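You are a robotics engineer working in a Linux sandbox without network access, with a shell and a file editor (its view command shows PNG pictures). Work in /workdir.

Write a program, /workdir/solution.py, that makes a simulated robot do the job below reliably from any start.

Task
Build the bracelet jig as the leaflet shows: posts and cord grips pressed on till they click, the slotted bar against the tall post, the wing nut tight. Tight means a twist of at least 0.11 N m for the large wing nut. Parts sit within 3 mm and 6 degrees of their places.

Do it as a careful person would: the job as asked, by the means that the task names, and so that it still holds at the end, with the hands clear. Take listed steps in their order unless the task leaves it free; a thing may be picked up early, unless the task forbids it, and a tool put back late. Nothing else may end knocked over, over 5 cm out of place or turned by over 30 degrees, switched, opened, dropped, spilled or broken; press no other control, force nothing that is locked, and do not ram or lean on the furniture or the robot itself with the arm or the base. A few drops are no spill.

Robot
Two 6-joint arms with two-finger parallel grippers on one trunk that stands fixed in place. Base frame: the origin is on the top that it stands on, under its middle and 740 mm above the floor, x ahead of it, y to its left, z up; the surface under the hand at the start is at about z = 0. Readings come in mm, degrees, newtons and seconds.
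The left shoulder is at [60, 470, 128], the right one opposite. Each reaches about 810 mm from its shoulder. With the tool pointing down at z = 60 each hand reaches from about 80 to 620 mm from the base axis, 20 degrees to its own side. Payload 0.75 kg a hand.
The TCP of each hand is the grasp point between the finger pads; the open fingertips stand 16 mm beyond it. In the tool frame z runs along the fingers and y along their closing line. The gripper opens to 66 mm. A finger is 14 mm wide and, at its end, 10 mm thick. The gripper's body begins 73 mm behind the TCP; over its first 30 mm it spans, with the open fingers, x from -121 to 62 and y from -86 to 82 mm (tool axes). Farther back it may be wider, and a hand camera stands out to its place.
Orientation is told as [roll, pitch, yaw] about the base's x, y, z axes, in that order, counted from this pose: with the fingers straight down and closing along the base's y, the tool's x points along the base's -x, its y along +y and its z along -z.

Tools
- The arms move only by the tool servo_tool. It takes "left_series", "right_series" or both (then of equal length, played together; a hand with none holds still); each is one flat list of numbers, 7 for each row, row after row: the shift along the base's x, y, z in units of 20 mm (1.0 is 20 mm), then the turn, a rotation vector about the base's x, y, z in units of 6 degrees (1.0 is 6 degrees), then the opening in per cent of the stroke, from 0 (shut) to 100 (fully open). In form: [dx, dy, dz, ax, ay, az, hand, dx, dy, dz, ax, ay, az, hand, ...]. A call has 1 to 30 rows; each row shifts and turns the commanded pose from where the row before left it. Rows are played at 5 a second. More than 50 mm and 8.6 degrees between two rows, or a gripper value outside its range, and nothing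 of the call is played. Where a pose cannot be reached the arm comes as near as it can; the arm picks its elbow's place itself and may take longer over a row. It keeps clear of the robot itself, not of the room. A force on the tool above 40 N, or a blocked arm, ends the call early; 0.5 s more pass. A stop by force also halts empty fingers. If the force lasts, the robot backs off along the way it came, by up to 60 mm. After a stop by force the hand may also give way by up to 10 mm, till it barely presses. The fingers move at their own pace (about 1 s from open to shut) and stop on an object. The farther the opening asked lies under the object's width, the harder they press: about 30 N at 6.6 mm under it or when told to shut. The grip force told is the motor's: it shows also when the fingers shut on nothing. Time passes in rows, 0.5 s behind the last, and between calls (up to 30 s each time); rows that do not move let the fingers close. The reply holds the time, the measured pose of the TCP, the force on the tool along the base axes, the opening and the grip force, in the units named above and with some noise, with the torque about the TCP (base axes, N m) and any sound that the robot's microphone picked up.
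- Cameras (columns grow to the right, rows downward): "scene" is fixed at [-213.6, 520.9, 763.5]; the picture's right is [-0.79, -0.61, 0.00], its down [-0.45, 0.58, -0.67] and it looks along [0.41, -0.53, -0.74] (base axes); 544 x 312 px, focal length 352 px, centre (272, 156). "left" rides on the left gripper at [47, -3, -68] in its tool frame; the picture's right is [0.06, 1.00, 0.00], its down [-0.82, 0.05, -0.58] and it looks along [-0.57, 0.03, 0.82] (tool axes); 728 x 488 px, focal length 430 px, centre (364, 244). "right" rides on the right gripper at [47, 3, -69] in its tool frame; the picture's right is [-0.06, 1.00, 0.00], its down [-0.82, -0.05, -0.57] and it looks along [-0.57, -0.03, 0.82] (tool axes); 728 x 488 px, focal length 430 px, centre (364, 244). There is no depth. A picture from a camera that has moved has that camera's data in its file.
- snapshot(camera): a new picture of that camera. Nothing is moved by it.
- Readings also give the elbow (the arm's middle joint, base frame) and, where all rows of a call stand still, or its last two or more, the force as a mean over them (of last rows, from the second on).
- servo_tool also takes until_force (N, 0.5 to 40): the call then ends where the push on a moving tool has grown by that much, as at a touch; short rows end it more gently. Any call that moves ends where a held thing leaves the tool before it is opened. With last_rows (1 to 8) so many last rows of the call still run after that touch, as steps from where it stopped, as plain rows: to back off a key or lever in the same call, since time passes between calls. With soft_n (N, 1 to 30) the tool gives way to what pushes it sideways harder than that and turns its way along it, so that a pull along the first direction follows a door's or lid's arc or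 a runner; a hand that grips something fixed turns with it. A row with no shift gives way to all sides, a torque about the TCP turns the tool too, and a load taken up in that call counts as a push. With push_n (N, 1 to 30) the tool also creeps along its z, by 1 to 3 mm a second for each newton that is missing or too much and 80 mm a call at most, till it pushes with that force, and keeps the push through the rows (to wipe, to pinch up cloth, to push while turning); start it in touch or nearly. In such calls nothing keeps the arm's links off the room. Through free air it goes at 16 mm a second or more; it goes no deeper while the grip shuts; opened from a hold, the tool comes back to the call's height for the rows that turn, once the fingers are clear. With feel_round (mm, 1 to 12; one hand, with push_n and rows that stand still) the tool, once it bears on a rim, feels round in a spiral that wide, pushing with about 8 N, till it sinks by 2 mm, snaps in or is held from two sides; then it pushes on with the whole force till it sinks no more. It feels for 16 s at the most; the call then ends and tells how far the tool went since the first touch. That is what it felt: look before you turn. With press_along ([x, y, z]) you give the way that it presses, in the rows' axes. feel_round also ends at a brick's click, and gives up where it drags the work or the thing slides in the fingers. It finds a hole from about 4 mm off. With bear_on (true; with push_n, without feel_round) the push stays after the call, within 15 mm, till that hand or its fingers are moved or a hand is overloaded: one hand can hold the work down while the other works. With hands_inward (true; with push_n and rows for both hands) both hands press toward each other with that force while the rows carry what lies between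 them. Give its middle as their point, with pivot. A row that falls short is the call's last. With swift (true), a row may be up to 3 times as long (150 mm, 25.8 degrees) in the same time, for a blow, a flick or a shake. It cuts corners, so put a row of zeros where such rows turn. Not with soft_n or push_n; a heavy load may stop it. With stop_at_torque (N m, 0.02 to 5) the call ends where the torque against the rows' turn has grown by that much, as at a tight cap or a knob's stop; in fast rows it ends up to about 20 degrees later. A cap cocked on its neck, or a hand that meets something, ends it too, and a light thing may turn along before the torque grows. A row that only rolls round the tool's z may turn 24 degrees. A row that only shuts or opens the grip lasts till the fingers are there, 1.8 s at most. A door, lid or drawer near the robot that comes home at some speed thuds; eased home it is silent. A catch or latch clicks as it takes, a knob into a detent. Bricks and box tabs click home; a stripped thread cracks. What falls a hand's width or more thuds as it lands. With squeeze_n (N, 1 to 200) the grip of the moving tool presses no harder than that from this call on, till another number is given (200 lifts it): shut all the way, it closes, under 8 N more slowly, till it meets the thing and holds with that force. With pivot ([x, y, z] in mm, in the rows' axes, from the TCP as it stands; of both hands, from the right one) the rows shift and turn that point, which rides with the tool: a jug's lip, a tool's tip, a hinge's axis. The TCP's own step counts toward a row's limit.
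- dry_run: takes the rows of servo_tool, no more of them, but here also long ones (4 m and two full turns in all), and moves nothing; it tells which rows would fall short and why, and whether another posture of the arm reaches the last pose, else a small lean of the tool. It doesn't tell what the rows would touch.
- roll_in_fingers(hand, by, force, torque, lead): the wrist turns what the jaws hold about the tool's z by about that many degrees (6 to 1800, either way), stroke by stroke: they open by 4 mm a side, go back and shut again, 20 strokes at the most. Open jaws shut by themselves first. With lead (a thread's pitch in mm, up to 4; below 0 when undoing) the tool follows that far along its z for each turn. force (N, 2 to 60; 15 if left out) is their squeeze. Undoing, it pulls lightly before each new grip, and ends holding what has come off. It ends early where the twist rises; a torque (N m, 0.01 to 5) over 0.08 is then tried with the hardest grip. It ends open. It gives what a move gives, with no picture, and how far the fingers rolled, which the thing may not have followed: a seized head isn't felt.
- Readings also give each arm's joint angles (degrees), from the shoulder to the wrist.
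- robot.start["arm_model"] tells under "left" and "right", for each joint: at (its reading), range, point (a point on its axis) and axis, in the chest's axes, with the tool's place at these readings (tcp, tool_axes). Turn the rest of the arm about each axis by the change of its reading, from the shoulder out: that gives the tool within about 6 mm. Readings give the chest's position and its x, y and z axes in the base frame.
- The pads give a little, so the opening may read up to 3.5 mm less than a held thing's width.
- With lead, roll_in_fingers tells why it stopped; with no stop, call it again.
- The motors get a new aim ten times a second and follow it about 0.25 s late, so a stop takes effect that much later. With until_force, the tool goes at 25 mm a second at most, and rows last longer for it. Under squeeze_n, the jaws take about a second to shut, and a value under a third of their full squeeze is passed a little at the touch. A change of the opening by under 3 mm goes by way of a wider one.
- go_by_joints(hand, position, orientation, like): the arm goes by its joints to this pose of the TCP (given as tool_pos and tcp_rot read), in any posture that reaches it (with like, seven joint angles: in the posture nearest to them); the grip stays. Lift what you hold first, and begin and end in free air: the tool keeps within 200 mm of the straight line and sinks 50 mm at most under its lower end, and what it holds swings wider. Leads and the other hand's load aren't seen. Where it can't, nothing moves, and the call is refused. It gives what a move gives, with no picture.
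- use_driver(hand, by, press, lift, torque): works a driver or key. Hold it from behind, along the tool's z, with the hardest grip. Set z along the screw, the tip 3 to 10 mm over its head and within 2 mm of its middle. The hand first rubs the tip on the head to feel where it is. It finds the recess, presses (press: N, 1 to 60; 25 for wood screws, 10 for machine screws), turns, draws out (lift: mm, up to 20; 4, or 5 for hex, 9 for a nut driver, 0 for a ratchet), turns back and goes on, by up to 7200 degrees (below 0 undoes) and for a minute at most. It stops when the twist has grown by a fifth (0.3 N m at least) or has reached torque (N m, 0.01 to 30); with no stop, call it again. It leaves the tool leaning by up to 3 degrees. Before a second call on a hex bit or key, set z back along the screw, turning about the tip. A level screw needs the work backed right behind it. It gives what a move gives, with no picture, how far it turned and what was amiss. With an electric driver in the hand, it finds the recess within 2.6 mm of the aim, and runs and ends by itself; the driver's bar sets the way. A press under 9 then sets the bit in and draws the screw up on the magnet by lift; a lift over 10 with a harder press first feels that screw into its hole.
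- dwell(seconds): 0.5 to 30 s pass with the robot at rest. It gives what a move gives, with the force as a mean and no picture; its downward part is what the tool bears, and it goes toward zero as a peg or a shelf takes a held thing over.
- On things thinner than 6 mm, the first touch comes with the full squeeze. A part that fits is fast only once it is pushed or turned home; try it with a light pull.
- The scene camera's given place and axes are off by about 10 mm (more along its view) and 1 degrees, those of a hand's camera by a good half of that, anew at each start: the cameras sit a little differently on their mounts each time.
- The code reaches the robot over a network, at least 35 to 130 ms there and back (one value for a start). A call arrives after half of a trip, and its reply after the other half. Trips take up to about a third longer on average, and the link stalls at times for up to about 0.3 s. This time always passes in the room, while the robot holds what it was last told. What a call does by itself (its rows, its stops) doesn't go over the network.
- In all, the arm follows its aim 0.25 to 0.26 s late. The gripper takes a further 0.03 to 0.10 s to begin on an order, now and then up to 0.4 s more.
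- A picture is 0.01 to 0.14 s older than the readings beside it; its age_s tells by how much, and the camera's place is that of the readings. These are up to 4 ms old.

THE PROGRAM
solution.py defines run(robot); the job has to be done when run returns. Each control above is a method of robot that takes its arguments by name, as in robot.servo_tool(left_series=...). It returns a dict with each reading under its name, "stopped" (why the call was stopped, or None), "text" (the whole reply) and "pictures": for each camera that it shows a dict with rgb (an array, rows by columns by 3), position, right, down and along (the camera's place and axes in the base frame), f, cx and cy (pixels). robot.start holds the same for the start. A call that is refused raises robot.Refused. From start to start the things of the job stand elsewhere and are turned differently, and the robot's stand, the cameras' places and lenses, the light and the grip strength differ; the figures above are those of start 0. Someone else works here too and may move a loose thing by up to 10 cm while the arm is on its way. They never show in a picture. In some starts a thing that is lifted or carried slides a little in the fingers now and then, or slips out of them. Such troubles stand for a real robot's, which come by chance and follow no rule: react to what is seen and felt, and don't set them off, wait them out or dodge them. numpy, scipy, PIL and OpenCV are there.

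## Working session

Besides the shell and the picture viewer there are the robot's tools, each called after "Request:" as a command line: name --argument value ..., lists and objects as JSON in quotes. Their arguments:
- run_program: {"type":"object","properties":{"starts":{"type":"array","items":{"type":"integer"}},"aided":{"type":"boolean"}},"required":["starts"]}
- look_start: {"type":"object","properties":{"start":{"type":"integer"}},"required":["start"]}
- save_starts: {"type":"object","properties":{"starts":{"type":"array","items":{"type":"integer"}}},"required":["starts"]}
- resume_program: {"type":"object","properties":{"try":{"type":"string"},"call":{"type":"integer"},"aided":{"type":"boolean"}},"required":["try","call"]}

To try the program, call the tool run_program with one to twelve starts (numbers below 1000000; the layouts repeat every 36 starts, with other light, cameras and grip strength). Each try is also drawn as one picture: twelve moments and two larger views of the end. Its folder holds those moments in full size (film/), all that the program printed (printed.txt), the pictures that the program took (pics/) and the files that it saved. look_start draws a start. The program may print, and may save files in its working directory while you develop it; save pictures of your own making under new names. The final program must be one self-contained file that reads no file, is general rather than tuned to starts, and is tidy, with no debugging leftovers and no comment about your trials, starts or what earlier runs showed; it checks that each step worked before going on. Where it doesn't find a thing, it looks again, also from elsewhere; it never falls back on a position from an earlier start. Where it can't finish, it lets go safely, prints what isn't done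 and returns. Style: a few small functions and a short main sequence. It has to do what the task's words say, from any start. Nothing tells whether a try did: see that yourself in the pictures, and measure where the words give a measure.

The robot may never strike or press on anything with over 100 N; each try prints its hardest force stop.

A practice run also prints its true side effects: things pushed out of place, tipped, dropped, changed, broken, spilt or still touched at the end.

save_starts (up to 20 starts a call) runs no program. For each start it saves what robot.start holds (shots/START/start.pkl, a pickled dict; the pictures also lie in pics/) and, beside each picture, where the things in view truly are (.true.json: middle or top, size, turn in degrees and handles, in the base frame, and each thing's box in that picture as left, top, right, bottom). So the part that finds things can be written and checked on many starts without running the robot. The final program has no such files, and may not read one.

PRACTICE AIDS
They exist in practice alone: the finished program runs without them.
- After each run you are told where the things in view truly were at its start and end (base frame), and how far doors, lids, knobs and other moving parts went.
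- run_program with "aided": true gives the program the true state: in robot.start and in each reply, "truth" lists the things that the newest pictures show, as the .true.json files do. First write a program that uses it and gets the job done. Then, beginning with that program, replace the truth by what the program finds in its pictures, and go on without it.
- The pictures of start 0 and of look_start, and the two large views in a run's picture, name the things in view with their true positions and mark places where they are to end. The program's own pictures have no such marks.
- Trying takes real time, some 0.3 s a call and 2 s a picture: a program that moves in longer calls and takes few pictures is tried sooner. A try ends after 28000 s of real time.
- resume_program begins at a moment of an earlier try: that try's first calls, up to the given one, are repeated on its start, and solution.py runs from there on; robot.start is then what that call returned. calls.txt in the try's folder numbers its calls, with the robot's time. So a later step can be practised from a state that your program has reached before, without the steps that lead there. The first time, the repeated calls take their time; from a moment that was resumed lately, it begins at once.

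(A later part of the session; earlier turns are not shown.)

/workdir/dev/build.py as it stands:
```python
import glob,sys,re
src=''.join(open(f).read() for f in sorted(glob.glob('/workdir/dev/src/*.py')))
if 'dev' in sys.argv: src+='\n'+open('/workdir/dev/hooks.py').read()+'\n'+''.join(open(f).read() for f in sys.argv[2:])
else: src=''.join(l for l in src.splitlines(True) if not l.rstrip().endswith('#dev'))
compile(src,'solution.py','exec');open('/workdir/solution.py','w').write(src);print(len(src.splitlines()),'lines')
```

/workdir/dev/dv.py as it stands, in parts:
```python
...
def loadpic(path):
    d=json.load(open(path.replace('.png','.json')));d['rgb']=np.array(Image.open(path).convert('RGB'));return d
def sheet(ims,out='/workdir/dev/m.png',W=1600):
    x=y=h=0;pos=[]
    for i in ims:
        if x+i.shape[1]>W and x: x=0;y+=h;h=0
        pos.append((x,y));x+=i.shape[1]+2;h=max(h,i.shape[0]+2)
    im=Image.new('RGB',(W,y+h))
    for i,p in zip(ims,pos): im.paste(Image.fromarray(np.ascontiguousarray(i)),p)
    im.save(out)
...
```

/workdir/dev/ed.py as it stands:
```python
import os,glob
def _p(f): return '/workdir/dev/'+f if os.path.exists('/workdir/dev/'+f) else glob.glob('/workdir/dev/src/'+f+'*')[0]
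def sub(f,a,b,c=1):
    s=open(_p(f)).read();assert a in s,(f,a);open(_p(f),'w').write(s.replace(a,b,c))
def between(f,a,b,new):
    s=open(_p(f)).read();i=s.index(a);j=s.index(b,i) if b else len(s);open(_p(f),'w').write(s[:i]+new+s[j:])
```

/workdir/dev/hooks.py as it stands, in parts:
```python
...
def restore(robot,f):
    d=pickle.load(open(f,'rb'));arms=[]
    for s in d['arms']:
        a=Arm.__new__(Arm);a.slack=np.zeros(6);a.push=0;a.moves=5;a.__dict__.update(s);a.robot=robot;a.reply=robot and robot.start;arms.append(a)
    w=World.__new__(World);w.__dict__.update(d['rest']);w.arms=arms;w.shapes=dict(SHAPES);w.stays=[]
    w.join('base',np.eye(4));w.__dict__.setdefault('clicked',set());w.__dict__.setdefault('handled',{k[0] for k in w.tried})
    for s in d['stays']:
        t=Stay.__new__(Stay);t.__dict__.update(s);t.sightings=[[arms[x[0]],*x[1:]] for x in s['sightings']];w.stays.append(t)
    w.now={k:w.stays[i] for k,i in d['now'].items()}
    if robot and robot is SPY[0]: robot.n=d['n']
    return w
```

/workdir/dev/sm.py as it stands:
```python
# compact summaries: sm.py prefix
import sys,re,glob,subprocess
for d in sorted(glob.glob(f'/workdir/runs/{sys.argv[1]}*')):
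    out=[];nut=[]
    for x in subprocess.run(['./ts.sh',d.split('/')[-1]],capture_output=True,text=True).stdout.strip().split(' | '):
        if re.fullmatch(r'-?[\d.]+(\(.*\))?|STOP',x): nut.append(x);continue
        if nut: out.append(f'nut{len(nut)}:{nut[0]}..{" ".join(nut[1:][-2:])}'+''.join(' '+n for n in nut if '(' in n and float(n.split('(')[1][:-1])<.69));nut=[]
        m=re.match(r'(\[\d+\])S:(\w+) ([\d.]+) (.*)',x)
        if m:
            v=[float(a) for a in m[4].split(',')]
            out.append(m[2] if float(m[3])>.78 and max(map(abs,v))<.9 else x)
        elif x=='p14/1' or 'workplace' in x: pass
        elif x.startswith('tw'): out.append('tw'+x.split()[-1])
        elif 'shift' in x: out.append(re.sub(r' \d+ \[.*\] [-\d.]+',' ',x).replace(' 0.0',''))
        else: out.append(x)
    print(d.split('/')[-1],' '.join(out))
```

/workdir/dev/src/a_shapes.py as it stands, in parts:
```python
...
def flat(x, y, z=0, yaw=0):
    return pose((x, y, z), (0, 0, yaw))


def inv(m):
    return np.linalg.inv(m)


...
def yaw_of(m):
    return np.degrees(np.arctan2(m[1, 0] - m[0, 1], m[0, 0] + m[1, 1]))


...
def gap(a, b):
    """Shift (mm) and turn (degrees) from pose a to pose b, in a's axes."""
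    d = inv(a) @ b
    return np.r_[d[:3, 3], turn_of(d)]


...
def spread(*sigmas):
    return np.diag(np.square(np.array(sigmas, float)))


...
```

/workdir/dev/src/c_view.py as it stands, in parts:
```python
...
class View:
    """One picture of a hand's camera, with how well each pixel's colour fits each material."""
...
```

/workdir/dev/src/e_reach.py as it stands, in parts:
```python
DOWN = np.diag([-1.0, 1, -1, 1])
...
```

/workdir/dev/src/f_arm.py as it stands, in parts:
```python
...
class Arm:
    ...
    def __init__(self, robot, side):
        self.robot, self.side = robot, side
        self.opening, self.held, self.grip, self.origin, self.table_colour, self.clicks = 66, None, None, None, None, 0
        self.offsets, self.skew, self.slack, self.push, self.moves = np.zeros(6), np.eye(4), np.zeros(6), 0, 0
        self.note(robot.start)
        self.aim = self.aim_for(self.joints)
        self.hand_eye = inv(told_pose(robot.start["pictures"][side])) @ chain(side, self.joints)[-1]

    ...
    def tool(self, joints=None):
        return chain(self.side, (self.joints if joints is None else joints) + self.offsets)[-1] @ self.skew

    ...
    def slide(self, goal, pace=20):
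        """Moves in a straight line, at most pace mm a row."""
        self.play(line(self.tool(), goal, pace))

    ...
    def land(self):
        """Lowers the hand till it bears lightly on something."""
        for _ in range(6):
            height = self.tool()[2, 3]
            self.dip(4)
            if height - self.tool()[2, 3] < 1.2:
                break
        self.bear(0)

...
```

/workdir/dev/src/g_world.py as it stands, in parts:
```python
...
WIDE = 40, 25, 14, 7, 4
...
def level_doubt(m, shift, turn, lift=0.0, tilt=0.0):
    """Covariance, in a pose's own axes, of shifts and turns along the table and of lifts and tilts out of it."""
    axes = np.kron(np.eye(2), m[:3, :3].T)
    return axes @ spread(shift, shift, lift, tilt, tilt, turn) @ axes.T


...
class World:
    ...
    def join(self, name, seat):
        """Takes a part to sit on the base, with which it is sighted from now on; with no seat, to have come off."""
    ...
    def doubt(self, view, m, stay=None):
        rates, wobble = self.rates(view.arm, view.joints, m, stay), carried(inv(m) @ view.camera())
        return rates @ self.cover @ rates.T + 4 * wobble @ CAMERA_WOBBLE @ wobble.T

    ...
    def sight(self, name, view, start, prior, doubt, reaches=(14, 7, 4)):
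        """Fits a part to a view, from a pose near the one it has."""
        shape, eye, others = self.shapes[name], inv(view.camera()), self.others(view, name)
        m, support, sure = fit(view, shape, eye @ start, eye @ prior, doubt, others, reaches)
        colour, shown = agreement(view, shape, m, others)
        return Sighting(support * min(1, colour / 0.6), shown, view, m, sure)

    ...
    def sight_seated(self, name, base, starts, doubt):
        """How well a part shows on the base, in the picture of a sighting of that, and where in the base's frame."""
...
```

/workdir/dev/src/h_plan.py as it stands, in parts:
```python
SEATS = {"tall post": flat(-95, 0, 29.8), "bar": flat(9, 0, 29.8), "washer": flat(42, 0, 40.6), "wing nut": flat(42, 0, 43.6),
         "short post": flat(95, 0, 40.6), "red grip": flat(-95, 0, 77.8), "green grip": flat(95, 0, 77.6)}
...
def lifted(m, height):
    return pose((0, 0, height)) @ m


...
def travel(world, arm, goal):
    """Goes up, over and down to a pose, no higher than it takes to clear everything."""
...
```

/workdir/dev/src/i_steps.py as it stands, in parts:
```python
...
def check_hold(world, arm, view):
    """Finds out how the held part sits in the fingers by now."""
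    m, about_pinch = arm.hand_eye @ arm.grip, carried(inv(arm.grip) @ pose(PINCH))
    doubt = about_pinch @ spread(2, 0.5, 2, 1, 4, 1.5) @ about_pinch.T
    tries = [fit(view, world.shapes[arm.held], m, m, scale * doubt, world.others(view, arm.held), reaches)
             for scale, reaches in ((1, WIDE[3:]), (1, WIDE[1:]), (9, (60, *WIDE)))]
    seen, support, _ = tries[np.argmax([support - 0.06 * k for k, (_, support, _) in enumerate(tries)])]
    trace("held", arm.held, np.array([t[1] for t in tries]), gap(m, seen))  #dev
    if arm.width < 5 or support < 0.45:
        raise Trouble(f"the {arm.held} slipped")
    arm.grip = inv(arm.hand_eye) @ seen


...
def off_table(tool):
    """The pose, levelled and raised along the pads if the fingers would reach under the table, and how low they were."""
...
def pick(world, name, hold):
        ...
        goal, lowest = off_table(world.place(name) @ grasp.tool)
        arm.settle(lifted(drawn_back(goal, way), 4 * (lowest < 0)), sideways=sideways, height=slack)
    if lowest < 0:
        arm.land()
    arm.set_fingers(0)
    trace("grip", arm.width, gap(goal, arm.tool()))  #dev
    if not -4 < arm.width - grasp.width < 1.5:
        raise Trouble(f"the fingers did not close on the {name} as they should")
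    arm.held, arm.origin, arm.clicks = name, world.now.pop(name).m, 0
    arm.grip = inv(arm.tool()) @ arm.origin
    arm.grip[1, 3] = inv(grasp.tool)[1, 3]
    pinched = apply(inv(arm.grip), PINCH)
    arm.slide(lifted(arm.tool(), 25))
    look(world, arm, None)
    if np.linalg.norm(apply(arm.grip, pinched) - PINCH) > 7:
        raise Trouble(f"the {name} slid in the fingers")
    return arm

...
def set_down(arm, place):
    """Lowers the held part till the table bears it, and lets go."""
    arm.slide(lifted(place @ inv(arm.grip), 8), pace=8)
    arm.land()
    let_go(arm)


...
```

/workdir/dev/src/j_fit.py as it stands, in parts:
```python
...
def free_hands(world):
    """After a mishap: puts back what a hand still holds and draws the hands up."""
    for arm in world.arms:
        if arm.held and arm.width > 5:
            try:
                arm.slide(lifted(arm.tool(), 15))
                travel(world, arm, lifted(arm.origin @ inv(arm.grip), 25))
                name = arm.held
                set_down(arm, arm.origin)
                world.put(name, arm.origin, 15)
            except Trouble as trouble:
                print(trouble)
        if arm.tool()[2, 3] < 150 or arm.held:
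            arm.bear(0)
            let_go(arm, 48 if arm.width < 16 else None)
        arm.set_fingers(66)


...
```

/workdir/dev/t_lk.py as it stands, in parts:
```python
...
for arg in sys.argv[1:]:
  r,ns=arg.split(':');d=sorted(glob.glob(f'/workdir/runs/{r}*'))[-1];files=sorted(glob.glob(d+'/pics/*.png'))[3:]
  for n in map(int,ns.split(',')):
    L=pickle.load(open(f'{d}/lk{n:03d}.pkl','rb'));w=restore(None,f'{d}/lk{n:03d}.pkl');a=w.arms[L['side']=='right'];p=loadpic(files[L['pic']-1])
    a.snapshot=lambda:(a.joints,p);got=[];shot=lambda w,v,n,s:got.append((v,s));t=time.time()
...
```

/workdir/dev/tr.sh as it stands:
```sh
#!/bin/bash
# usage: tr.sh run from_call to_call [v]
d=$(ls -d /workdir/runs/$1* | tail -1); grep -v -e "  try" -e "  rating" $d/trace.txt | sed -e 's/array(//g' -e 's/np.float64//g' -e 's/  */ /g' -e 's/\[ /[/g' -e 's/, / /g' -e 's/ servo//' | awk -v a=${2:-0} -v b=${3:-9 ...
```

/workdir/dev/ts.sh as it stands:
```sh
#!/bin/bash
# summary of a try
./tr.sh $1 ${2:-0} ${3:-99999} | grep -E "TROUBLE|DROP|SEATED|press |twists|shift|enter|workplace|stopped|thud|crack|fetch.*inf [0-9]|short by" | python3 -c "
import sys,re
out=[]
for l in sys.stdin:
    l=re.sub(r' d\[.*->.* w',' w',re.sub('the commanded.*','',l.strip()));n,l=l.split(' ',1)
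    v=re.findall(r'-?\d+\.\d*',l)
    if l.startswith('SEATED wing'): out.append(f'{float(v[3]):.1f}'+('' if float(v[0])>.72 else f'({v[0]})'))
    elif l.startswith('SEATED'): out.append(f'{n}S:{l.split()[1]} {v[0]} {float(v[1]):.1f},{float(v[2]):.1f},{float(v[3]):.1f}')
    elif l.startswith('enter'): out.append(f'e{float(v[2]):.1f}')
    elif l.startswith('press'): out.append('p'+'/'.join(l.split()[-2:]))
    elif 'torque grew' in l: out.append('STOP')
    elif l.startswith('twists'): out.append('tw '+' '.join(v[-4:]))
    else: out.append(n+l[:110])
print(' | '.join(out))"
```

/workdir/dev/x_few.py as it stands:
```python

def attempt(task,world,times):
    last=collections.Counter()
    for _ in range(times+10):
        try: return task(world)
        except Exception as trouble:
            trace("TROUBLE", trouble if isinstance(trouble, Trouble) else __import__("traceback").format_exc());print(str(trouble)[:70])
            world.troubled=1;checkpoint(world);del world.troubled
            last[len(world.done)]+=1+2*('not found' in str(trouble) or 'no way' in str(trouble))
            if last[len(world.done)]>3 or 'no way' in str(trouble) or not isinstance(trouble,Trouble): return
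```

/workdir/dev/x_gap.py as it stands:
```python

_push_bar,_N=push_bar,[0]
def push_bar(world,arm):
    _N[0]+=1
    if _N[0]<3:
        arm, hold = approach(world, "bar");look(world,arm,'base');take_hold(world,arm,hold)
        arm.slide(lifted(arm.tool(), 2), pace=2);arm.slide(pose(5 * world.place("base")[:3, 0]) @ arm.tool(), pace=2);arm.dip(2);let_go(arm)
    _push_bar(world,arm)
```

Request:
run_program --starts '[29,65,137,173]' --aided true

```text
start 29: the program ran to its end; ended at 276 s after 100 calls; force stops 0; side effects: none; picture: runs/057_start29/film.png
truly, at the start (base frame, mm): ruled jig base middle [90.0, -50.0, 27.0], turned -90.0 degrees; slotted jig bar middle [232.0, 2.0, 12.0], turned 157.0 degrees; nylon washer middle [282.0, -185.0, 18.0], turned -113.0 degrees; tall jig post middle [53.0, -252.0, 29.0], turned 129.0 degrees; large wing nut middle [309.0, -229.0, 5.0], turned 86.0 degrees; short jig post middle [127.0, 104.0, 23.0], turned 14.0 degrees; cord grip middle [199.0, 273.0, 12.0], turned 62.0 degrees; cord grip middle [118.0, -291.0, 12.0], turned -14.0 degrees; jig leaflet middle [491.0, -135.0, 133.0], turned -81.0 degrees; hardware rest middle [271.0, -210.0, 8.0], turned -113.0 degrees; masking tape roll middle [570.0, 350.0, 12.0], turned -90.0 degrees
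truly, at the end (base frame, mm): ruled jig base middle [90.0, -50.0, 27.0], turned -90.0 degrees; slotted jig bar middle [232.0, 2.0, 12.0], turned 157.0 degrees; nylon washer middle [282.0, -185.0, 18.0], turned -113.0 degrees; tall jig post middle [53.0, -252.0, 29.0], turned 129.0 degrees; large wing nut middle [183.0, -124.0, 8.0], turned -99.0 degrees; short jig post middle [127.0, 104.0, 23.0], turned 14.0 degrees; cord grip middle [199.0, 273.0, 12.0], turned 62.0 degrees; cord grip middle [118.0, -291.0, 12.0], turned -14.0 degrees; hardware rest middle [271.0, -210.0, 8.0], turned -113.0 degrees; masking tape roll middle [570.0, 350.0, 12.0], turned -90.0 degrees; jig leaflet middle [491.0, -135.0, 133.0], turned -81.0 degrees
The jig is built.

start 65: the program ran to its end; ended at 276 s after 101 calls; force stops 0; side effects: none; picture: runs/057_start65/film.png
truly, at the start (base frame, mm): ruled jig base middle [90.0, -50.0, 27.0], turned -90.0 degrees; slotted jig bar middle [232.0, 2.0, 12.0], turned 157.0 degrees; nylon washer middle [282.0, -185.0, 18.0], turned -113.0 degrees; tall jig post middle [53.0, -252.0, 29.0], turned 129.0 degrees; large wing nut middle [309.0, -229.0, 5.0], turned 86.0 degrees; short jig post middle [127.0, 104.0, 23.0], turned 14.0 degrees; cord grip middle [199.0, 273.0, 12.0], turned 62.0 degrees; cord grip middle [118.0, -291.0, 12.0], turned -14.0 degrees; jig leaflet middle [491.0, -135.0, 133.0], turned -81.0 degrees; hardware rest middle [271.0, -210.0, 8.0], turned -113.0 degrees; masking tape roll middle [570.0, 350.0, 12.0], turned -90.0 degrees
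truly, at the end (base frame, mm): ruled jig base middle [90.0, -50.0, 27.0], turned -90.0 degrees; slotted jig bar middle [232.0, 2.0, 12.0], turned 157.0 degrees; nylon washer middle [282.0, -185.0, 18.0], turned -113.0 degrees; tall jig post middle [53.0, -252.0, 29.0], turned 129.0 degrees; large wing nut middle [181.0, -128.0, 8.0], turned -94.0 degrees; short jig post middle [127.0, 104.0, 23.0], turned 14.0 degrees; cord grip middle [199.0, 273.0, 12.0], turned 62.0 degrees; cord grip middle [118.0, -291.0, 12.0], turned -14.0 degrees; hardware rest middle [271.0, -210.0, 8.0], turned -113.0 degrees; sealed paste pot middle [550.0, 450.0, 42.0], turned -90.0 degrees; masking tape roll middle [570.0, 350.0, 12.0], turned -90.0 degrees; jig leaflet middle [491.0, -135.0, 133.0], turned -81.0 degrees
The jig is built.

start 137: the program ran to its end; ended at 285 s after 102 calls; force stops 0; side effects: none; picture: runs/057_start137/film.png
truly, at the start (base frame, mm): ruled jig base middle [90.0, -50.0, 27.0], turned -90.0 degrees; slotted jig bar middle [232.0, 2.0, 12.0], turned 157.0 degrees; nylon washer middle [282.0, -185.0, 18.0], turned -113.0 degrees; tall jig post middle [53.0, -252.0, 29.0], turned 129.0 degrees; large wing nut middle [309.0, -229.0, 5.0], turned 86.0 degrees; short jig post middle [127.0, 104.0, 23.0], turned 14.0 degrees; cord grip middle [199.0, 273.0, 12.0], turned 62.0 degrees; cord grip middle [118.0, -291.0, 12.0], turned -14.0 degrees; jig leaflet middle [491.0, -135.0, 133.0], turned -81.0 degrees; hardware rest middle [271.0, -210.0, 8.0], turned -113.0 degrees; masking tape roll middle [570.0, 350.0, 12.0], turned -90.0 degrees
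truly, at the end (base frame, mm): ruled jig base middle [90.0, -50.0, 27.0], turned -90.0 degrees; slotted jig bar middle [232.0, 2.0, 12.0], turned 157.0 degrees; nylon washer middle [282.0, -185.0, 18.0], turned -113.0 degrees; tall jig post middle [53.0, -252.0, 29.0], turned 129.0 degrees; large wing nut middle [181.0, -125.0, 8.0], turned -90.0 degrees; short jig post middle [127.0, 104.0, 23.0], turned 14.0 degrees; cord grip middle [199.0, 273.0, 12.0], turned 62.0 degrees; cord grip middle [118.0, -291.0, 12.0], turned -14.0 degrees; hardware rest middle [271.0, -210.0, 8.0], turned -113.0 degrees; sealed paste pot middle [550.0, 450.0, 42.0], turned -90.0 degrees; masking tape roll middle [570.0, 350.0, 12.0], turned -90.0 degrees; jig leaflet middle [491.0, -135.0, 133.0], turned -81.0 degrees
The jig is built.

start 173: the program ran to its end; ended at 436 s after 146 calls; force stops 1, the hardest at 52 N; side effects: none; picture: runs/057_start173/film.png
truly, at the start (base frame, mm): ruled jig base middle [90.0, -50.0, 27.0], turned -90.0 degrees; slotted jig bar middle [232.0, 2.0, 12.0], turned 157.0 degrees; nylon washer middle [282.0, -185.0, 18.0], turned -113.0 degrees; tall jig post middle [53.0, -252.0, 29.0], turned 129.0 degrees; large wing nut middle [309.0, -229.0, 5.0], turned 86.0 degrees; short jig post middle [127.0, 104.0, 23.0], turned 14.0 degrees; cord grip middle [199.0, 273.0, 12.0], turned 62.0 degrees; cord grip middle [118.0, -291.0, 12.0], turned -14.0 degrees; jig leaflet middle [491.0, -135.0, 133.0], turned -81.0 degrees; hardware rest middle [271.0, -210.0, 8.0], turned -113.0 degrees; masking tape roll middle [570.0, 350.0, 12.0], turned -90.0 degrees
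truly, at the end (base frame, mm): ruled jig base middle [90.0, -50.0, 27.0], turned -90.0 degrees; slotted jig bar middle [232.0, 2.0, 12.0], turned 157.0 degrees; nylon washer middle [282.0, -185.0, 18.0], turned -113.0 degrees; tall jig post middle [53.0, -252.0, 29.0], turned 129.0 degrees; large wing nut middle [184.0, -123.0, 8.0], turned -85.0 degrees; short jig post middle [127.0, 104.0, 23.0], turned 14.0 degrees; cord grip middle [199.0, 273.0, 12.0], turned 62.0 degrees; cord grip middle [118.0, -291.0, 12.0], turned -14.0 degrees; hardware rest middle [271.0, -210.0, 8.0], turned -113.0 degrees; masking tape roll middle [570.0, 350.0, 12.0], turned -90.0 degrees; jig leaflet middle [491.0, -135.0, 133.0], turned -81.0 degrees
the wing nut slid in the fingers
the right arm was stopped: stopped in row 4 (right hand): the force on the tool passed its limit at 52 N (the readings are from after the stop); the commanded pose is now the measured one
The jig is built.
```

```bash
cd /workdir/dev; n=$(grep -m1 TROUBLE ../runs/057_start173/trace.txt | grep -o '^\[[0-9]*' | tr -d '['); W=210 ./tr.sh 057_start173 $((n-12)) $((n+12)) v | grep -v CHECKP; for s in 29 65 137; do grep -h -e "grip " -e option ../runs/057_start$s/trace.txt | grep -v -e found -e rating -e try | tr '\n' '|' | sed 's/  */ /g'; echo; done
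```

```text
 #51 r n8 d[2. -2.1 1.1] -> [201.7 -205.4 76.4] [9.4 19.5 -19.4] F[4.5 6.8 -0.2] Tz0.15 w48.5 
[52] look wing nut ([0.77 1. ]) [0.19 0.09 0.25 -0.05 -0.25 -3.62]))
[52] truth largewingn:[180,-186,5]y68t101z[-6,17]
 #53 r n6 d[-11.1 14.7 -35.5] -> [190.2 -194.4 43.2] [-1.2 20.0 -23.2] F[-4.1 -6.4 -0.3] Tz-0.07 w48.5 
 #54 r n5 d[1.6 3.7 -0.6] -> [191.4 -191.3 42.5] [-0.8 19.7 -23.0] F[-3.1 -6.1 0.6] Tz0.04 w48.5 
[55] look wing nut ([0.78 1. ]) [-0.12 -0.41 0.29 -0.08 0.01 3.24]))
[55] truth largewingn:[180,-186,5]y68t101z[-6,17]
 #56 r n6 d[-11. -0.3 -24.4] -> [184.6 -187.5 21.6] [-0.3 19.8 -23.0] F[2.7 0.6 4.0] Tz0.11 w48.5 
 #57 r n5 d[-1.4 -1.3 -1.7] -> [182.6 -188.4 19.8] [-0.5 19.8 -22.9] F[0.9 1.0 3.7] Tz0.11 w48.5 
 #58 r n9 d[-0.9 -1.2 -4.1] -> [182.4 -189.3 17.3] [-1.0 19.9 -23.4] F[3.2 -1.4 9.4] Tz0.07 w48.4 
 #59 r n9 d[-0.5 -0.7 -2.3] -> [182.4 -189.1 17.2] [-1.0 19.9 -23.4] F[-0.6 -3.7 15.5] Tz0.02 w48.1 
 #60 r n7 d[3.5 3.3 8.6] -> [181.4 -189.6 17.6] [-1.4 20.1 -23.6] F[-1.7 -2.3 -0.2] Tz-0.02 w48.4 
 #61 r n5 d[0. -0. -0.] -> [181.7 -189.6 17.7] [-1.4 20.1 -23.6] F[-0.3 -0.1 0.0] Tz0.06 w31.7 
[61] grip 31.7 [1.29 -1.53 -1.26 0.5 0.32 0.25]
 #62 r n6 d[1.1 1.5 28.7] -> [180.9 -190.2 42.3] [-1.6 20.3 -23.5] F[-0.3 1.0 -6.1] Tz-0.1 w6.8 
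[63] held wing nut [0.37 0.37 0.54] [11.89 21.13 -5.02 -9.82 -13.21 -1.55]
[63] look None None
[63] truth largewingn:[171,-193,21]y36t60z[5,37]
[63] TROUBLE the wing nut slid in the fingers
 #64 l n5 d[0. 0. 0.] -> [257.2 468.8 240.7] [-0.3 -0.7 -0.1] F[0.7 0.3 -0.5] Tz-0.02 w65.6 
 #65 r n5 d[-0.1 -0.1 15.2] -> [181.0 -189.8 56.4] [-1.5 20.3 -23.6] F[-0.4 -0.5 -6.5] Tz-0.15 w6.8 
[65] travel right [185.54 -192.75 18.52] 18
 #66 r n11 d[-1.2 -5.5 -46.6] -> [187.5 -190.8 23.6] [4.1 26.3 -7.5] F[3.1 -3.0 18.1] Tz0.21 w6.8 
 #67 r n8 d[-6.5 -1.7 -23.4] -> [189.1 -191.4 22.3] [4.9 26.6 -7.6] F[1.2 -0.1 3.0] Tz-0.11 w6.7 stopped in row 4 (right hand): the force on the tool passed its limit at 52 N (the readings are from after the st
 #68 r n7 d[0. 0. 0.] -> [189.1 -191.4 22.5] [4.9 26.6 -7.6] F[0.1 0.6 2.6] Tz0.02 w6.7 
 #69 r n5 d[0. 0. 0.] -> [189.5 -191.2 22.5] [4.8 26.5 -7.7] F[-2.8 -3.3 1.1] Tz-0.12 w48.1 
 #70 r n7 d[1.1 1.1 48.9] -> [188.8 -192.3 64.5] [4.2 26.9 -7.6] F[-0.4 0.7 -6.0] Tz-0.11 w48.1 
 #71 r n5 d[0. 0. 0.] -> [188.9 -192.1 64.5] [4.3 26.8 -7.4] F[0.0 0.8 0.7] Tz0.12 w66.1 
[71] travel right [260. -470. 240.] 18
 #72 r n26 d[69.8 -280.6 173. ] -> [261.4 -467.6 241.3] [-0.2 0.0 -0.3] F[0.4 1.0 -4.3] Tz0.0 w66.1 
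[72] travel left [200. 65. 240.] 18
 #73 l n30 d[-60.1 -395.8 0.4] -> [198.0 74.6 238.6] [3.2 21.9 1.9] F[-5.0 7.7 -2.7] Tz0.02 w65.6 
[74] travel left [200. 340. 240.] 18
 #75 l n19 d[-8.2 274.8 1.9] -> [190.8 346.1 242.6] [1.8 22.5 1.9] F[5.6 -4.4 1.0] Tz0.08 w65.6 
[28] option wing nut right 27 33 90.0 165.4|[39] grip 31.3 [-1.77 1.21 -0.72 -0.74 -0.45 0.21]|[51] option wing nut right 46 33 100.0 157.22|[65] grip 31.8 [-0.38 0.41 -1.23 0.25 0.16 0.19]|[78] option wing nut right 54 33 180.0 180.0|[84] grip 31.8 [-0.04 1.27 -0.22 0.08 0.13 0.2 ]|
[28] option wing nut right 28 33 80.0 170.72|[37] grip 31.4 [-0.7 1.66 -0.71 -0.15 -0.57 -0.1 ]|[48] option wing nut right 46 33 100.0 158.04|[65] grip 31.6 [ 0.86 -0.84 -1.13 0.85 0.52 0.3 ]|[77] option wing nut right 54 33 180.0 179.99|[85] grip 32.2 [-0.83 1.1 1.47 -0.47 -0.29 0.17]|
[28] option wing nut right 27 33 90.0 164.27|[37] grip 31.8 [-2.14 1.87 -0.48 -0.21 -0.76 0.19]|[49] option wing nut right 46 33 100.0 158.06|[66] grip 31.4 [ 0.93 0.68 -1.08 0.32 0.58 0.01]|[79] option wing nut right 54 33 180.0 180.0|[86] grip 32.1 [ 0.63 0.25 0.66 0.02 -0.05 -0.34]|
```

```bash
cd /workdir/dev; python3 - <<'E'
from ed import *
sub('i_','if arm.width < 5 or support < 0.45:','if arm.width < arm.held_width - 4 or support < 0.45:')
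sub('i_','''    arm.held, arm.origin, arm.clicks = name, world.now.pop(name).m, 0
''','''    arm.held, arm.held_width, arm.origin, arm.clicks = name, arm.width, world.now.pop(name).m, 0
''')
sub('f_','''        self.opening, self.held, self.grip, self.origin, self.table_colour, self.clicks = 66, None, None, None, None, 0
''','''        self.held = self.held_width = self.grip = self.origin = self.table_colour = None
        self.opening, self.clicks = 66, 0
''')
sub('i_','arm.slide(lifted(place @ inv(arm.grip), 8), pace=8)','arm.slide(lifted(off_table(place @ inv(arm.grip))[0], 8), pace=8)')
sub('f_','''        for _ in range(6):
            height = self.tool()[2, 3]''','''        for _ in range(9):
            height = self.tool()[2, 3]''')
sub('j_','if arm.held and arm.width > 5:','if arm.held and arm.width > 1.5:')
sub('j_','''                travel(world, arm, lifted(arm.origin @ inv(arm.grip), 25))
                name = arm.held
                set_down(arm, arm.origin)''','''                travel(world, arm, lifted(arm.origin @ inv(arm.grip), 30))
                name = arm.held
                set_down(arm, lifted(arm.origin, 8))''')
sub('hooks.py','a.moves=5;','a.moves=5;a.held_width=0;')
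E
python3 build.py dev x_few.py x_gap.py
```

```text
1662 lines
```

Request:
run_program --starts '[32,33,34,35]' --aided true

```text
start 32: the program ran to its end; ended at 1256 s after 531 calls; force stops 0; side effects: none; picture: runs/058_start32/film.png
truly, at the start (base frame, mm): ruled jig base middle [90.0, 50.0, 27.0], turned -90.0 degrees; slotted jig bar middle [225.0, 45.0, 12.0], turned 15.0 degrees; nylon washer middle [258.0, -117.0, 18.0], turned -68.0 degrees; tall jig post middle [52.0, -178.0, 29.0], turned -151.0 degrees; large wing nut middle [160.0, -228.0, 8.0], turned 85.0 degrees; short jig post middle [38.0, 217.0, 23.0], turned 90.0 degrees; cord grip middle [154.0, 314.0, 12.0], turned 63.0 degrees; cord grip middle [190.0, -357.0, 12.0], turned 16.0 degrees; jig leaflet middle [470.0, 149.0, 133.0], turned -82.0 degrees; hardware rest middle [268.0, -142.0, 8.0], turned -68.0 degrees
truly, at the end (base frame, mm): ruled jig base middle [176.0, -79.0, 27.0], turned 14.0 degrees; slotted jig bar middle [185.0, -77.0, 41.0], turned 16.0 degrees; nylon washer middle [216.0, -68.0, 42.0], turned -106.0 degrees; tall jig post middle [84.0, -102.0, 59.0], turned -165.0 degrees; large wing nut middle [217.0, -68.0, 52.0], turned -7.0 degrees; short jig post middle [267.0, -54.0, 65.0], turned -164.0 degrees; cord grip middle [84.0, -102.0, 90.0], turned -165.0 degrees; cord grip middle [267.0, -54.0, 90.0], turned -165.0 degrees; sealed paste pot middle [550.0, 550.0, 42.0], turned -90.0 degrees; masking tape roll middle [570.0, 450.0, 12.0], turned -90.0 degrees; hardware rest middle [268.0, -142.0, 8.0], turned -68.0 degrees; jig leaflet middle [470.0, 149.0, 133.0], turned -82.0 degrees
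The jig is built.

start 33: the program ran to its end; ended at 895 s after 326 calls; force stops 0; side effects: none; picture: runs/058_start33/film.png
truly, at the start (base frame, mm): ruled jig base middle [102.0, -76.0, 27.0], turned 87.0 degrees; slotted jig bar middle [225.0, 99.0, 12.0], turned -84.0 degrees; nylon washer middle [237.0, -119.0, 18.0], turned -93.0 degrees; tall jig post middle [36.0, -181.0, 29.0], turned 178.0 degrees; short jig post middle [-13.0, 186.0, 23.0], turned 143.0 degrees; cord grip middle [63.0, 126.0, 12.0], turned 117.0 degrees; cord grip middle [173.0, -289.0, 12.0], turned -114.0 degrees; sealed paste pot middle [550.0, 450.0, 42.0], turned -90.0 degrees; jig leaflet middle [415.0, -122.0, 133.0], turned -79.0 degrees; masking tape roll middle [570.0, 350.0, 12.0], turned -90.0 degrees; hardware rest middle [235.0, -146.0, 8.0], turned -93.0 degrees
truly, at the end (base frame, mm): ruled jig base middle [161.0, -64.0, 27.0], turned 14.0 degrees; slotted jig bar middle [174.0, -61.0, 42.0], turned 15.0 degrees; tall jig post middle [69.0, -87.0, 59.0], turned -166.0 degrees; short jig post middle [-13.0, 186.0, 23.0], turned 143.0 degrees; cord grip middle [63.0, 126.0, 12.0], turned 117.0 degrees; cord grip middle [173.0, -289.0, 12.0], turned -114.0 degrees; masking tape roll middle [570.0, 350.0, 12.0], turned -90.0 degrees; jig leaflet middle [415.0, -122.0, 133.0], turned -79.0 degrees; hardware rest middle [234.0, -141.0, 8.0], turned -93.0 degrees
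the washer did not go onto its seat
the washer is not where it was
the washer is not where it was
the washer is not where it was
Not done: washer, wing nut, short post, red grip, green grip

start 34: the program ran to its end; ended at 1619 s after 663 calls; force stops 0; side effects: none; picture: runs/058_start34/film.png
truly, at the start (base frame, mm): ruled jig base middle [90.0, 50.0, 27.0], turned -90.0 degrees; slotted jig bar middle [240.0, 7.0, 12.0], turned -22.0 degrees; tall jig post middle [63.0, -150.0, 29.0], turned 132.0 degrees; short jig post middle [2.0, 208.0, 23.0], turned -104.0 degrees; cord grip middle [163.0, 296.0, 12.0], turned 40.0 degrees; cord grip middle [115.0, -268.0, 12.0], turned -99.0 degrees; jig leaflet middle [480.0, 137.0, 133.0], turned -95.0 degrees; hardware rest middle [195.0, -166.0, 8.0], turned -81.0 degrees
truly, at the end (base frame, mm): ruled jig base middle [194.0, -64.0, 27.0], turned -18.0 degrees; slotted jig bar middle [202.0, -67.0, 41.0], turned -18.0 degrees; nylon washer middle [233.0, -77.0, 42.0], turned -159.0 degrees; tall jig post middle [104.0, -35.0, 59.0], turned -18.0 degrees; large wing nut middle [234.0, -77.0, 52.0], turned -106.0 degrees; short jig post middle [284.0, -94.0, 65.0], turned 162.0 degrees; cord grip middle [104.0, -35.0, 90.0], turned -18.0 degrees; cord grip middle [284.0, -94.0, 90.0], turned -18.0 degrees; sealed paste pot middle [550.0, 550.0, 42.0], turned -90.0 degrees; hardware rest middle [194.0, -171.0, 8.0], turned -80.0 degrees; masking tape roll middle [570.0, 450.0, 12.0], turned -90.0 degrees; jig leaflet middle [480.0, 137.0, 133.0], turned -95.0 degrees
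the washer did not go onto its seat
The jig is built.

start 35: the program ran to its end; ended at 1182 s after 498 calls; force stops 0; side effects: none; picture: runs/058_start35/film.png
truly, at the start (base frame, mm): ruled jig base middle [98.0, 74.0, 27.0], turned -87.0 degrees; slotted jig bar middle [217.0, 237.0, 12.0], turned -101.0 degrees; tall jig post middle [70.0, -104.0, 29.0], turned -82.0 degrees; large wing nut middle [259.0, -188.0, 8.0], turned -60.0 degrees; short jig post middle [5.0, 164.0, 23.0], turned -125.0 degrees; cord grip middle [16.0, 259.0, 12.0], turned -170.0 degrees; cord grip middle [34.0, -269.0, 12.0], turned -69.0 degrees; jig leaflet middle [455.0, 11.0, 133.0], turned -91.0 degrees; hardware rest middle [179.0, -87.0, 8.0], turned -82.0 degrees
truly, at the end (base frame, mm): ruled jig base middle [213.0, 34.0, 27.0], turned -179.0 degrees; slotted jig bar middle [195.0, 33.0, 41.0], turned -179.0 degrees; nylon washer middle [172.0, 33.0, 42.0], turned 60.0 degrees; tall jig post middle [308.0, 35.0, 59.0], turned -179.0 degrees; large wing nut middle [171.0, 33.0, 52.0], turned 92.0 degrees; short jig post middle [109.0, 31.0, 65.0], turned 2.0 degrees; cord grip middle [308.0, 35.0, 90.0], turned 2.0 degrees; cord grip middle [109.0, 31.0, 90.0], turned 1.0 degrees; sealed paste pot middle [550.0, 550.0, 42.0], turned -90.0 degrees; masking tape roll middle [570.0, 450.0, 12.0], turned -90.0 degrees
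The jig is built.
```

```bash
cd /workdir/dev; python3 sm.py 058
```

```text
058_start32 [28]shift base  e7.1 tall [124]S:bar 0.96 3.6,-0.0,-0.2 bar e7.5 [167]S:washer 0.92 0.1,-1.1,0.5 e5.3 nut6:4.8..2.9 2.2 [291]S:bar 0.97 2.7,-0.0,0.1 bar nut9:1.8..STOP -0.9 tw0.29 bar e4.0 short e4.2 red e4.5 green
058_start33 [29]shift base  e7.6 tall bar e12.8 e12.8 e12.7 e12.7 e12.5 e12.4 e12.5 e12.4 e12.3 e12.3 e12.6 e12.6 e12.7 e12.7 [198]TROUBLE the washer did not go onto its seat [243]TROUBLE the washer is not where it was [283]TROUBLE the washer is not where it was [319]TROUBLE the washer is not where it was
058_start34 [28]shift base  e6.1 tall bar e12.2 e12.2 e12.5 e12.5 e12.2 e12.2 e12.6 e12.6 e12.2 e12.2 e12.2 e12.2 e12.2 e12.1 [210]TROUBLE the washer did not go onto its seat e6.7 washer e5.5 nut6:5.6..3.3 2.5 [409]S:bar 0.96 6.2,-0.1,0.3 bar nut13:3.5..STOP 0.5 tw0.3 bar e4.1 short e4.8 red e2.7 green
058_start35 [29]shift base  e5.9 tall bar e4.6 washer e5.3 nut6:4.9..2.6 2.1 [281]S:bar 0.88 -3.5,0.0,-0.3 nut9:2.3..STOP -0.7 tw0.27 [393]S:bar 0.93 9.4,0.3,-0.5 e8.7 short e3.3 red e4.7 green
```

```bash
cd /workdir/dev; W=170 ./tr.sh 058_start33 100 165 | grep -v -e travel -e CHECKP -e None | head -42; W=170 ./tr.sh 058_start35 262 283 | grep -v -e travel -e CHECKP -e None;  ls ../runs/058_start33/o1[0-6]*; ls ../runs/058_start35/o2[6-9]*
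```

```text
[108] look base ([0.93 0.71]) [-2.01 0.4  0.36 -0.23 0.3  -0.19]))
[108] truth ruledjigba:[160,-63,27]y15t0z[0,54]
[110] look base ([0.92 0.71]) [-0.21 0.22 -0.12 0.25 0.01 -0.03]))
[110] truth ruledjigba:[160,-63,27]y15t0z[0,54]
[120] look base ([0.87 0.71]) [0.48 -2.17 -0.27 -0.38 -0.1  0.04]))
[120] truth ruledjigba:[161,-65,27]y14t0z[0,54]
[120] SEATED bar 0.9 [0.04 -0.06 -0.19 -0.56 -0.19 -0.01]
[120] fetch washer 3.12
[120] option washer right 37 22 180.0 180.0
[122] look washer ([0.87 1. ]) [-0.16 -0.07 -0.24 -0.  -0.  0.72]))
[122] truth nylonwasher:[237,-119,18]y-93t0z[16,19]
[124] look washer ([0.88 1. ]) [0.47 -0.1  0.04 0.06 -0.04 17.83]))
[124] truth nylonwasher:[237,-119,18]y-93t0z[16,19]
[127] grip 20.3 [1.52 -0.56 1.25 0.37 0.38 -0.38]
[129] held washer [0.91 0.91 0.91] [0.07 0.14 -0.35 -0.34 0.29 -0.03]
[129] truth nylonwasher:[236,-122,40]y-94t0z[39,42]
[131] held washer [0.86 0.85 0.86] [-0.09 -0.09 -0.22 -0.06 0.16 0.14]
[131] look base ([0.85 0.75]) [4.21 0.09 0.02 -0.13 0.49 -0.18]))
[131] truth ruledjigba:[161,-65,27]y14t0z[0,54] nylonwasher:[202,-55,79]y-180t0z[78,81]
[131] miss [-3.33 -0.24 18.59 -0.36 0.14 0.3 ]
[141] held washer [0.82 0.82 0.82] [0.27 0.36 0.66 0.75 -0.46 0.07]
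[141] look base ([0.89 0.7 ]) [1.3  0.31 0.43 -0.16 0.33 -0.11]))
[141] truth ruledjigba:[161,-65,27]y14t0z[0,54] nylonwasher:[204,-54,59]y180t1z[57,60]
[141] miss [-1.68 0.03 -1.7 0.66 -0.27 -0.12]
[145] held washer [0.84 0.83 0.83] [0. 0.04 0.09 0.18 -0.08 0.32]
[145] look base ([0.89 0.69]) [0.33 0.05 0.35 -0.14 0.26 -0.02]))
[145] truth ruledjigba:[161,-65,27]y14t0z[0,54] nylonwasher:[205,-53,59]y180t1z[58,61]
[145] miss [-0.11 0.01 -0.96 0.8 -0.87 0.3 ]
[146] enter washer [0.13 0.22 12.83]
[147] enter washer [0.13 0.42 12.83]
[149] held washer [0.83 0.83 0.84] [-0.08 -0.07 -0.16 -0.17 0.05 -0.02]
[149] look base ([0.89 0.68]) [0.25 0.42 0.42 -0.07 0.26 0. ]))
[149] truth ruledjigba:[161,-64,27]y14t0z[0,54] nylonwasher:[206,-52,63]y179t1z[61,65]
[149] miss [0.39 0.27 2.49 0.79 -1.26 0.27]
[150] enter washer [-0.11 -0.12 12.69]
[151] enter washer [-0.11 -0.02 12.69]
[153] held washer [0.84 0.85 0.83] [0.02 0.04 0.1 -0.06 0.14 0.19]
[153] look base ([0.89 0.69]) [-0.02 -0.44 0.09 -0.16 0.2  -0.05]))
[153] truth ruledjigba:[161,-64,27]y14t0z[0,54] nylonwasher:[206,-53,61]y179t1z[60,63]
[153] miss [-1.66 0.67 0.94 0.54 -0.93 0.5 ]
[158] held washer [0.85 0.85 0.85] [0.01 -0.08 -0.14 -0.01 -0.03 -0.06]
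[158] look base ([0.89 0.69]) [0.11 0.13 0.24 -0.08 0.22 0.02]))
[270] look base ([0.85 0.74]) [3.05 1.52 -0.18 -0.58 0.09 0.66]))
[270] truth ruledjigba:[214,26,27]y-179t0z[0,54]
[273] look base ([0.81 0.63]) [0.08 -0.08 -0.24 -0.53 0.16 0.11]))
[273] truth ruledjigba:[214,26,27]y-179t0z[0,54]
[281] look base ([0.84 0.71]) [1.02 -0.81 0.54 0.25 -0.13 0.02]))
[281] truth ruledjigba:[214,28,27]y-179t0z[0,54]
[281] SEATED bar 0.88 [-3.45 0.02 -0.34 -0.24 0.16 0.04]
../runs/058_start33/o108.jpg
../runs/058_start33/o110.jpg
../runs/058_start33/o120.jpg
../runs/058_start33/o122.jpg
../runs/058_start33/o124.jpg
../runs/058_start33/o129.jpg
../runs/058_start33/o131.jpg
../runs/058_start33/o141.jpg
../runs/058_start33/o145.jpg
../runs/058_start33/o149.jpg
../runs/058_start33/o153.jpg
../runs/058_start33/o158.jpg
../runs/058_start33/o162.jpg
../runs/058_start33/o166.jpg
../runs/058_start35/o270.jpg
../runs/058_start35/o273.jpg
../runs/058_start35/o281.jpg
../runs/058_start35/o285.jpg
../runs/058_start35/o291.jpg
```

```bash
cd /workdir/dev; python3 - <<'E'
exec(open('/workdir/dev/dv.py').read())
R='/workdir/runs/058_start'
sheet([cv2.imread(f)[...,::-1] for f in [R+'33/o120.jpg',R+'33/o145.jpg',R+'35/o281.jpg',R+'35/o393.jpg']],W=1460)
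E
```

```text
(no output)
```

View /workdir/dev/m.png

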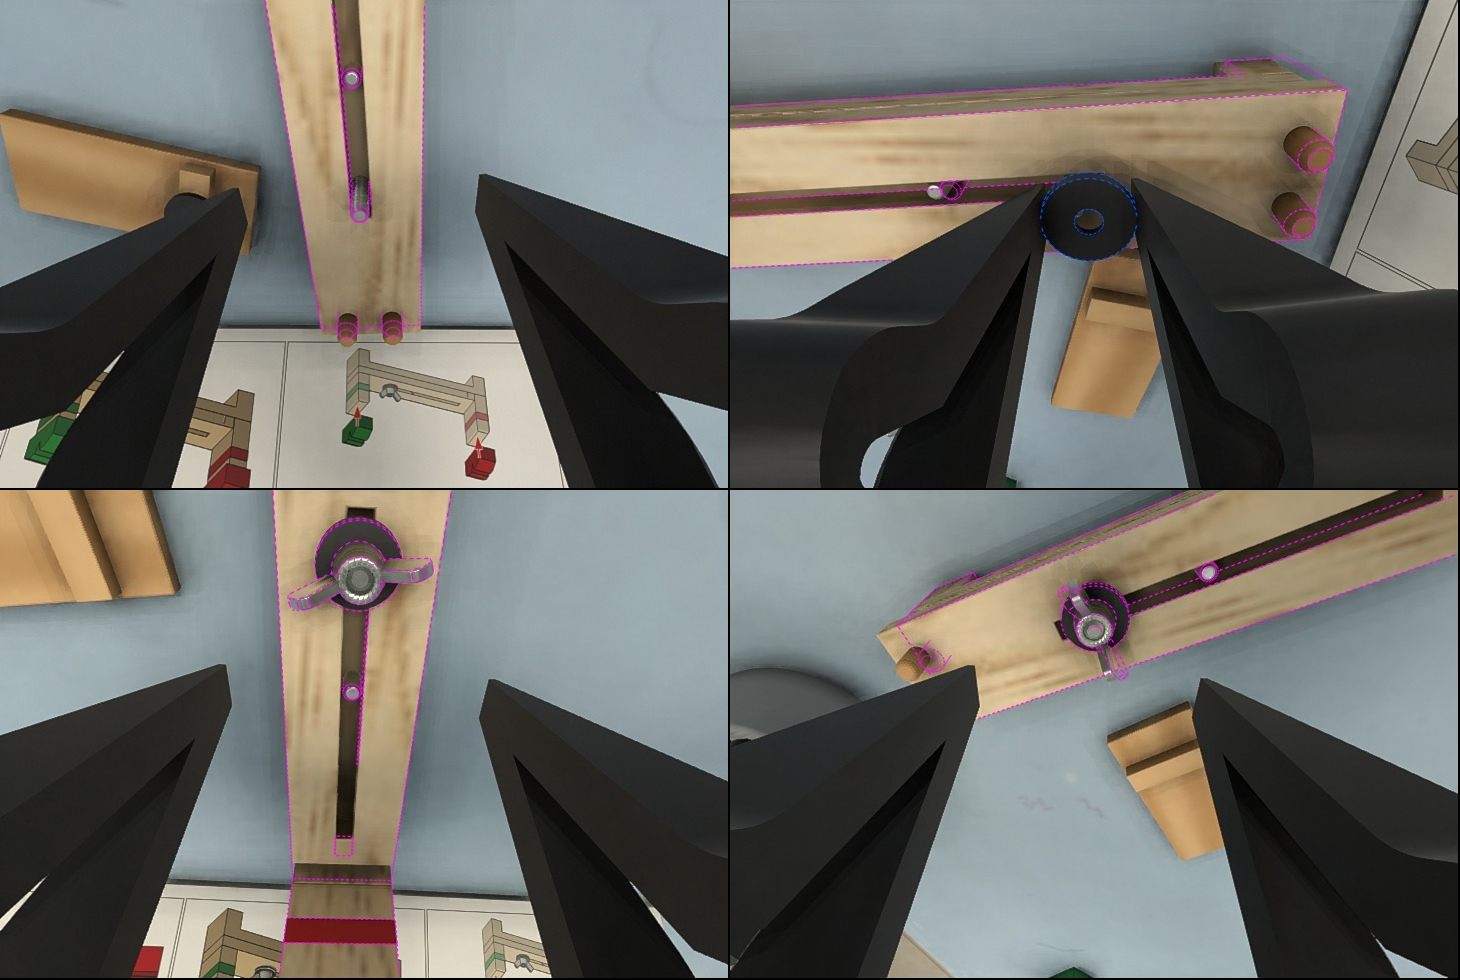

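```bash
cd /workdir/dev; cat > t_gap.py <<'E'
import sys
exec(open('/workdir/dev/dv.py').read())
trace=lambda *a:None
def gaps(world,view):
    place=world.place('base');doubt=world.doubt(view,place)+level_doubt(place,5,3,.3,.3);sc={}
    for space in range(0,14,2):
        world.join('bar',flat(space,0)@SEATS['bar'])
        sc[space]=max((world.sight('base',view,place@flat(x,0),place,doubt,R) for x,R in ((0,WIDE[1:]),(0,WIDE[3:]),(-space,WIDE[3:]))),key=lambda s:s.score)
    b=max(sc,key=lambda k:sc[k].score);world.join('bar',flat(b,0)@SEATS['bar'])
    s,m=world.sight_seated('bar',sc[b],[world.seats['bar']],spread(1,1.5,1.5,1.5,1.5,3))
    return b,gap(SEATS['bar'],m)[0],np.array([s.score for s in sc.values()])
for d in sorted(sum([glob.glob(f'/workdir/runs/{p}*') for p in sys.argv[1:]],[])):
    files=sorted(glob.glob(d+'/pics/*.png'))[3:];tr=open(d+'/trace.txt').read()
    ns=[int(x) for x in re.findall(r'\[(\d+)\] SEATED bar',tr)]
    for n in ns:
        L=pickle.load(open(f'{d}/lk{n:03d}.pkl','rb'));w=restore(None,f'{d}/lk{n:03d}.pkl');a=w.arms[L['side']=='right']
        T={t['name']:t for t in L['truth']};b=T['ruled jig base'];g=(np.subtract(T['slotted jig bar']['centre'],b['centre'])[:2]@[np.cos(np.radians(b['yaw'])),np.sin(np.radians(b['yaw']))])-9
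        v=View(a,a.joints,loadpic(files[L['pic']-1]));t=time.time();r=gaps(w,v);rel=inv(w.place('base'))@a.tool()
        print(d[-8:],n,'x%4.0f z%3.0f yaw%4.0f'%(rel[0,3],rel[2,3],yaw_of(rel@DOWN)),'true %.1f'%g,'got %d %.1f'%r[:2],r[2],flush=True)
E
(python3 t_gap.py 058 > o1.txt &  python3 t_gap.py 055_start2 055_start3 > o2.txt; wait); cat o1.txt o2.txt
```

```text
_start32 124 x  24 z 89 yaw  -0 true 6.5 got 4 4.8 [0.86 0.9  0.92 0.92 0.91 0.88 0.84]
_start32 134 x 114 z118 yaw  90 true 0.2 got 0 -0.2 [0.87 0.84 0.81 0.71 0.69 0.66 0.66]
_start32 291 x  24 z 89 yaw   0 true 4.3 got 2 2.8 [0.87 0.89 0.89 0.88 0.84 0.8  0.79]
_start32 302 x 113 z117 yaw  90 true 0.2 got 0 -0.1 [0.87 0.82 0.71 0.72 0.75 0.71 0.7 ]
_start32 422 x  42 z108 yaw 130 true 0.2 got 0 -0.1 [0.8  0.72 0.7  0.71 0.73 0.72 0.71]
_start33 120 x  26 z 95 yaw  -0 true 4.6 got 4 4.2 [0.87 0.91 0.93 0.93 0.89 0.82 0.81]
_start34 115 x  25 z 89 yaw   1 true 5.3 got 4 4.3 [0.85 0.9  0.92 0.91 0.87 0.81 0.73]
_start34 409 x  25 z 92 yaw  -0 true 6.8 got 6 6.3 [0.75 0.79 0.84 0.85 0.83 0.81 0.75]
_start34 419 x 114 z118 yaw  90 true -0.5 got 0 0.1 [0.84 0.79 0.7  0.71 0.7  0.7  0.68]
_start34 566 x  41 z108 yaw  63 true -0.5 got 0 -0.1 [0.82 0.81 0.8  0.8  0.79 0.78 0.77]
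_start35 132 x  19 z 89 yaw 180 true 4.0 got 4 0.6 [0.87 0.87 0.92 0.91 0.88 0.87 0.86]
_start35 281 x  20 z 90 yaw-180 true 10.0 got 10 9.9 [0.84 0.85 0.86 0.86 0.87 0.9  0.86]
_start35 393 x  42 z111 yaw  65 true 9.0 got 10 9.7 [0.81 0.82 0.82 0.82 0.85 0.85 0.79]
_start26 138 x  -6 z 92 yaw  -0 true -0.8 got 0 -0.2 [0.92 0.91 0.9  0.89 0.87 0.86 0.86]
_start26 260 x  40 z113 yaw   6 true -0.8 got 0 -0.2 [0.92 0.9  0.82 0.78 0.76 0.75 0.74]
_start26 378 x  40 z110 yaw 147 true 0.2 got 0 0.1 [0.89 0.88 0.88 0.87 0.87 0.87 0.85]
_start27 331 x  -9 z 90 yaw 179 true 0.0 got 0 0.1 [0.94 0.9  0.93 0.9  0.87 0.89 0.89]
_start27 442 x  42 z114 yaw  21 true -0.0 got 0 -0.2 [0.9  0.87 0.8  0.76 0.74 0.72 0.71]
_start27 564 x  43 z105 yaw 123 true -1.0 got 0 -0.1 [0.81 0.75 0.73 0.72 0.72 0.71 0.7 ]
_start28 92 x  10 z 91 yaw-179 true 0.0 got 0 0.2 [0.94 0.92 0.92 0.9  0.9  0.89 0.84]
_start28 238 x  39 z112 yaw  25 true -0.0 got 0 -0.9 [0.92 0.89 0.82 0.79 0.78 0.77 0.76]
_start28 326 x  41 z106 yaw  95 true -1.0 got 0 -0.1 [0.86 0.78 0.74 0.7  0.72 0.71 0.7 ]
_start30 103 x  -5 z 92 yaw   0 true 0.0 got 0 -0.1 [0.93 0.93 0.9  0.85 0.8  0.78 0.76]
_start30 262 x  41 z112 yaw   1 true 0.0 got 0 -0.1 [0.9  0.89 0.82 0.78 0.76 0.73 0.73]
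_start30 368 x  42 z108 yaw 109 true -0.0 got 0 -0.0 [0.86 0.76 0.75 0.73 0.7  0.64 0.67]
_start31 199 x  -4 z 92 yaw  -0 true -0.5 got 0 -0.3 [0.94 0.94 0.92 0.89 0.84 0.82 0.81]
_start31 405 x  41 z112 yaw  61 true 0.5 got 0 0.1 [0.92 0.91 0.89 0.88 0.88 0.87 0.86]
_start31 508 x  43 z107 yaw -60 true 0.5 got 0 -0.2 [0.87 0.83 0.83 0.82 0.82 0.82 0.81]
```

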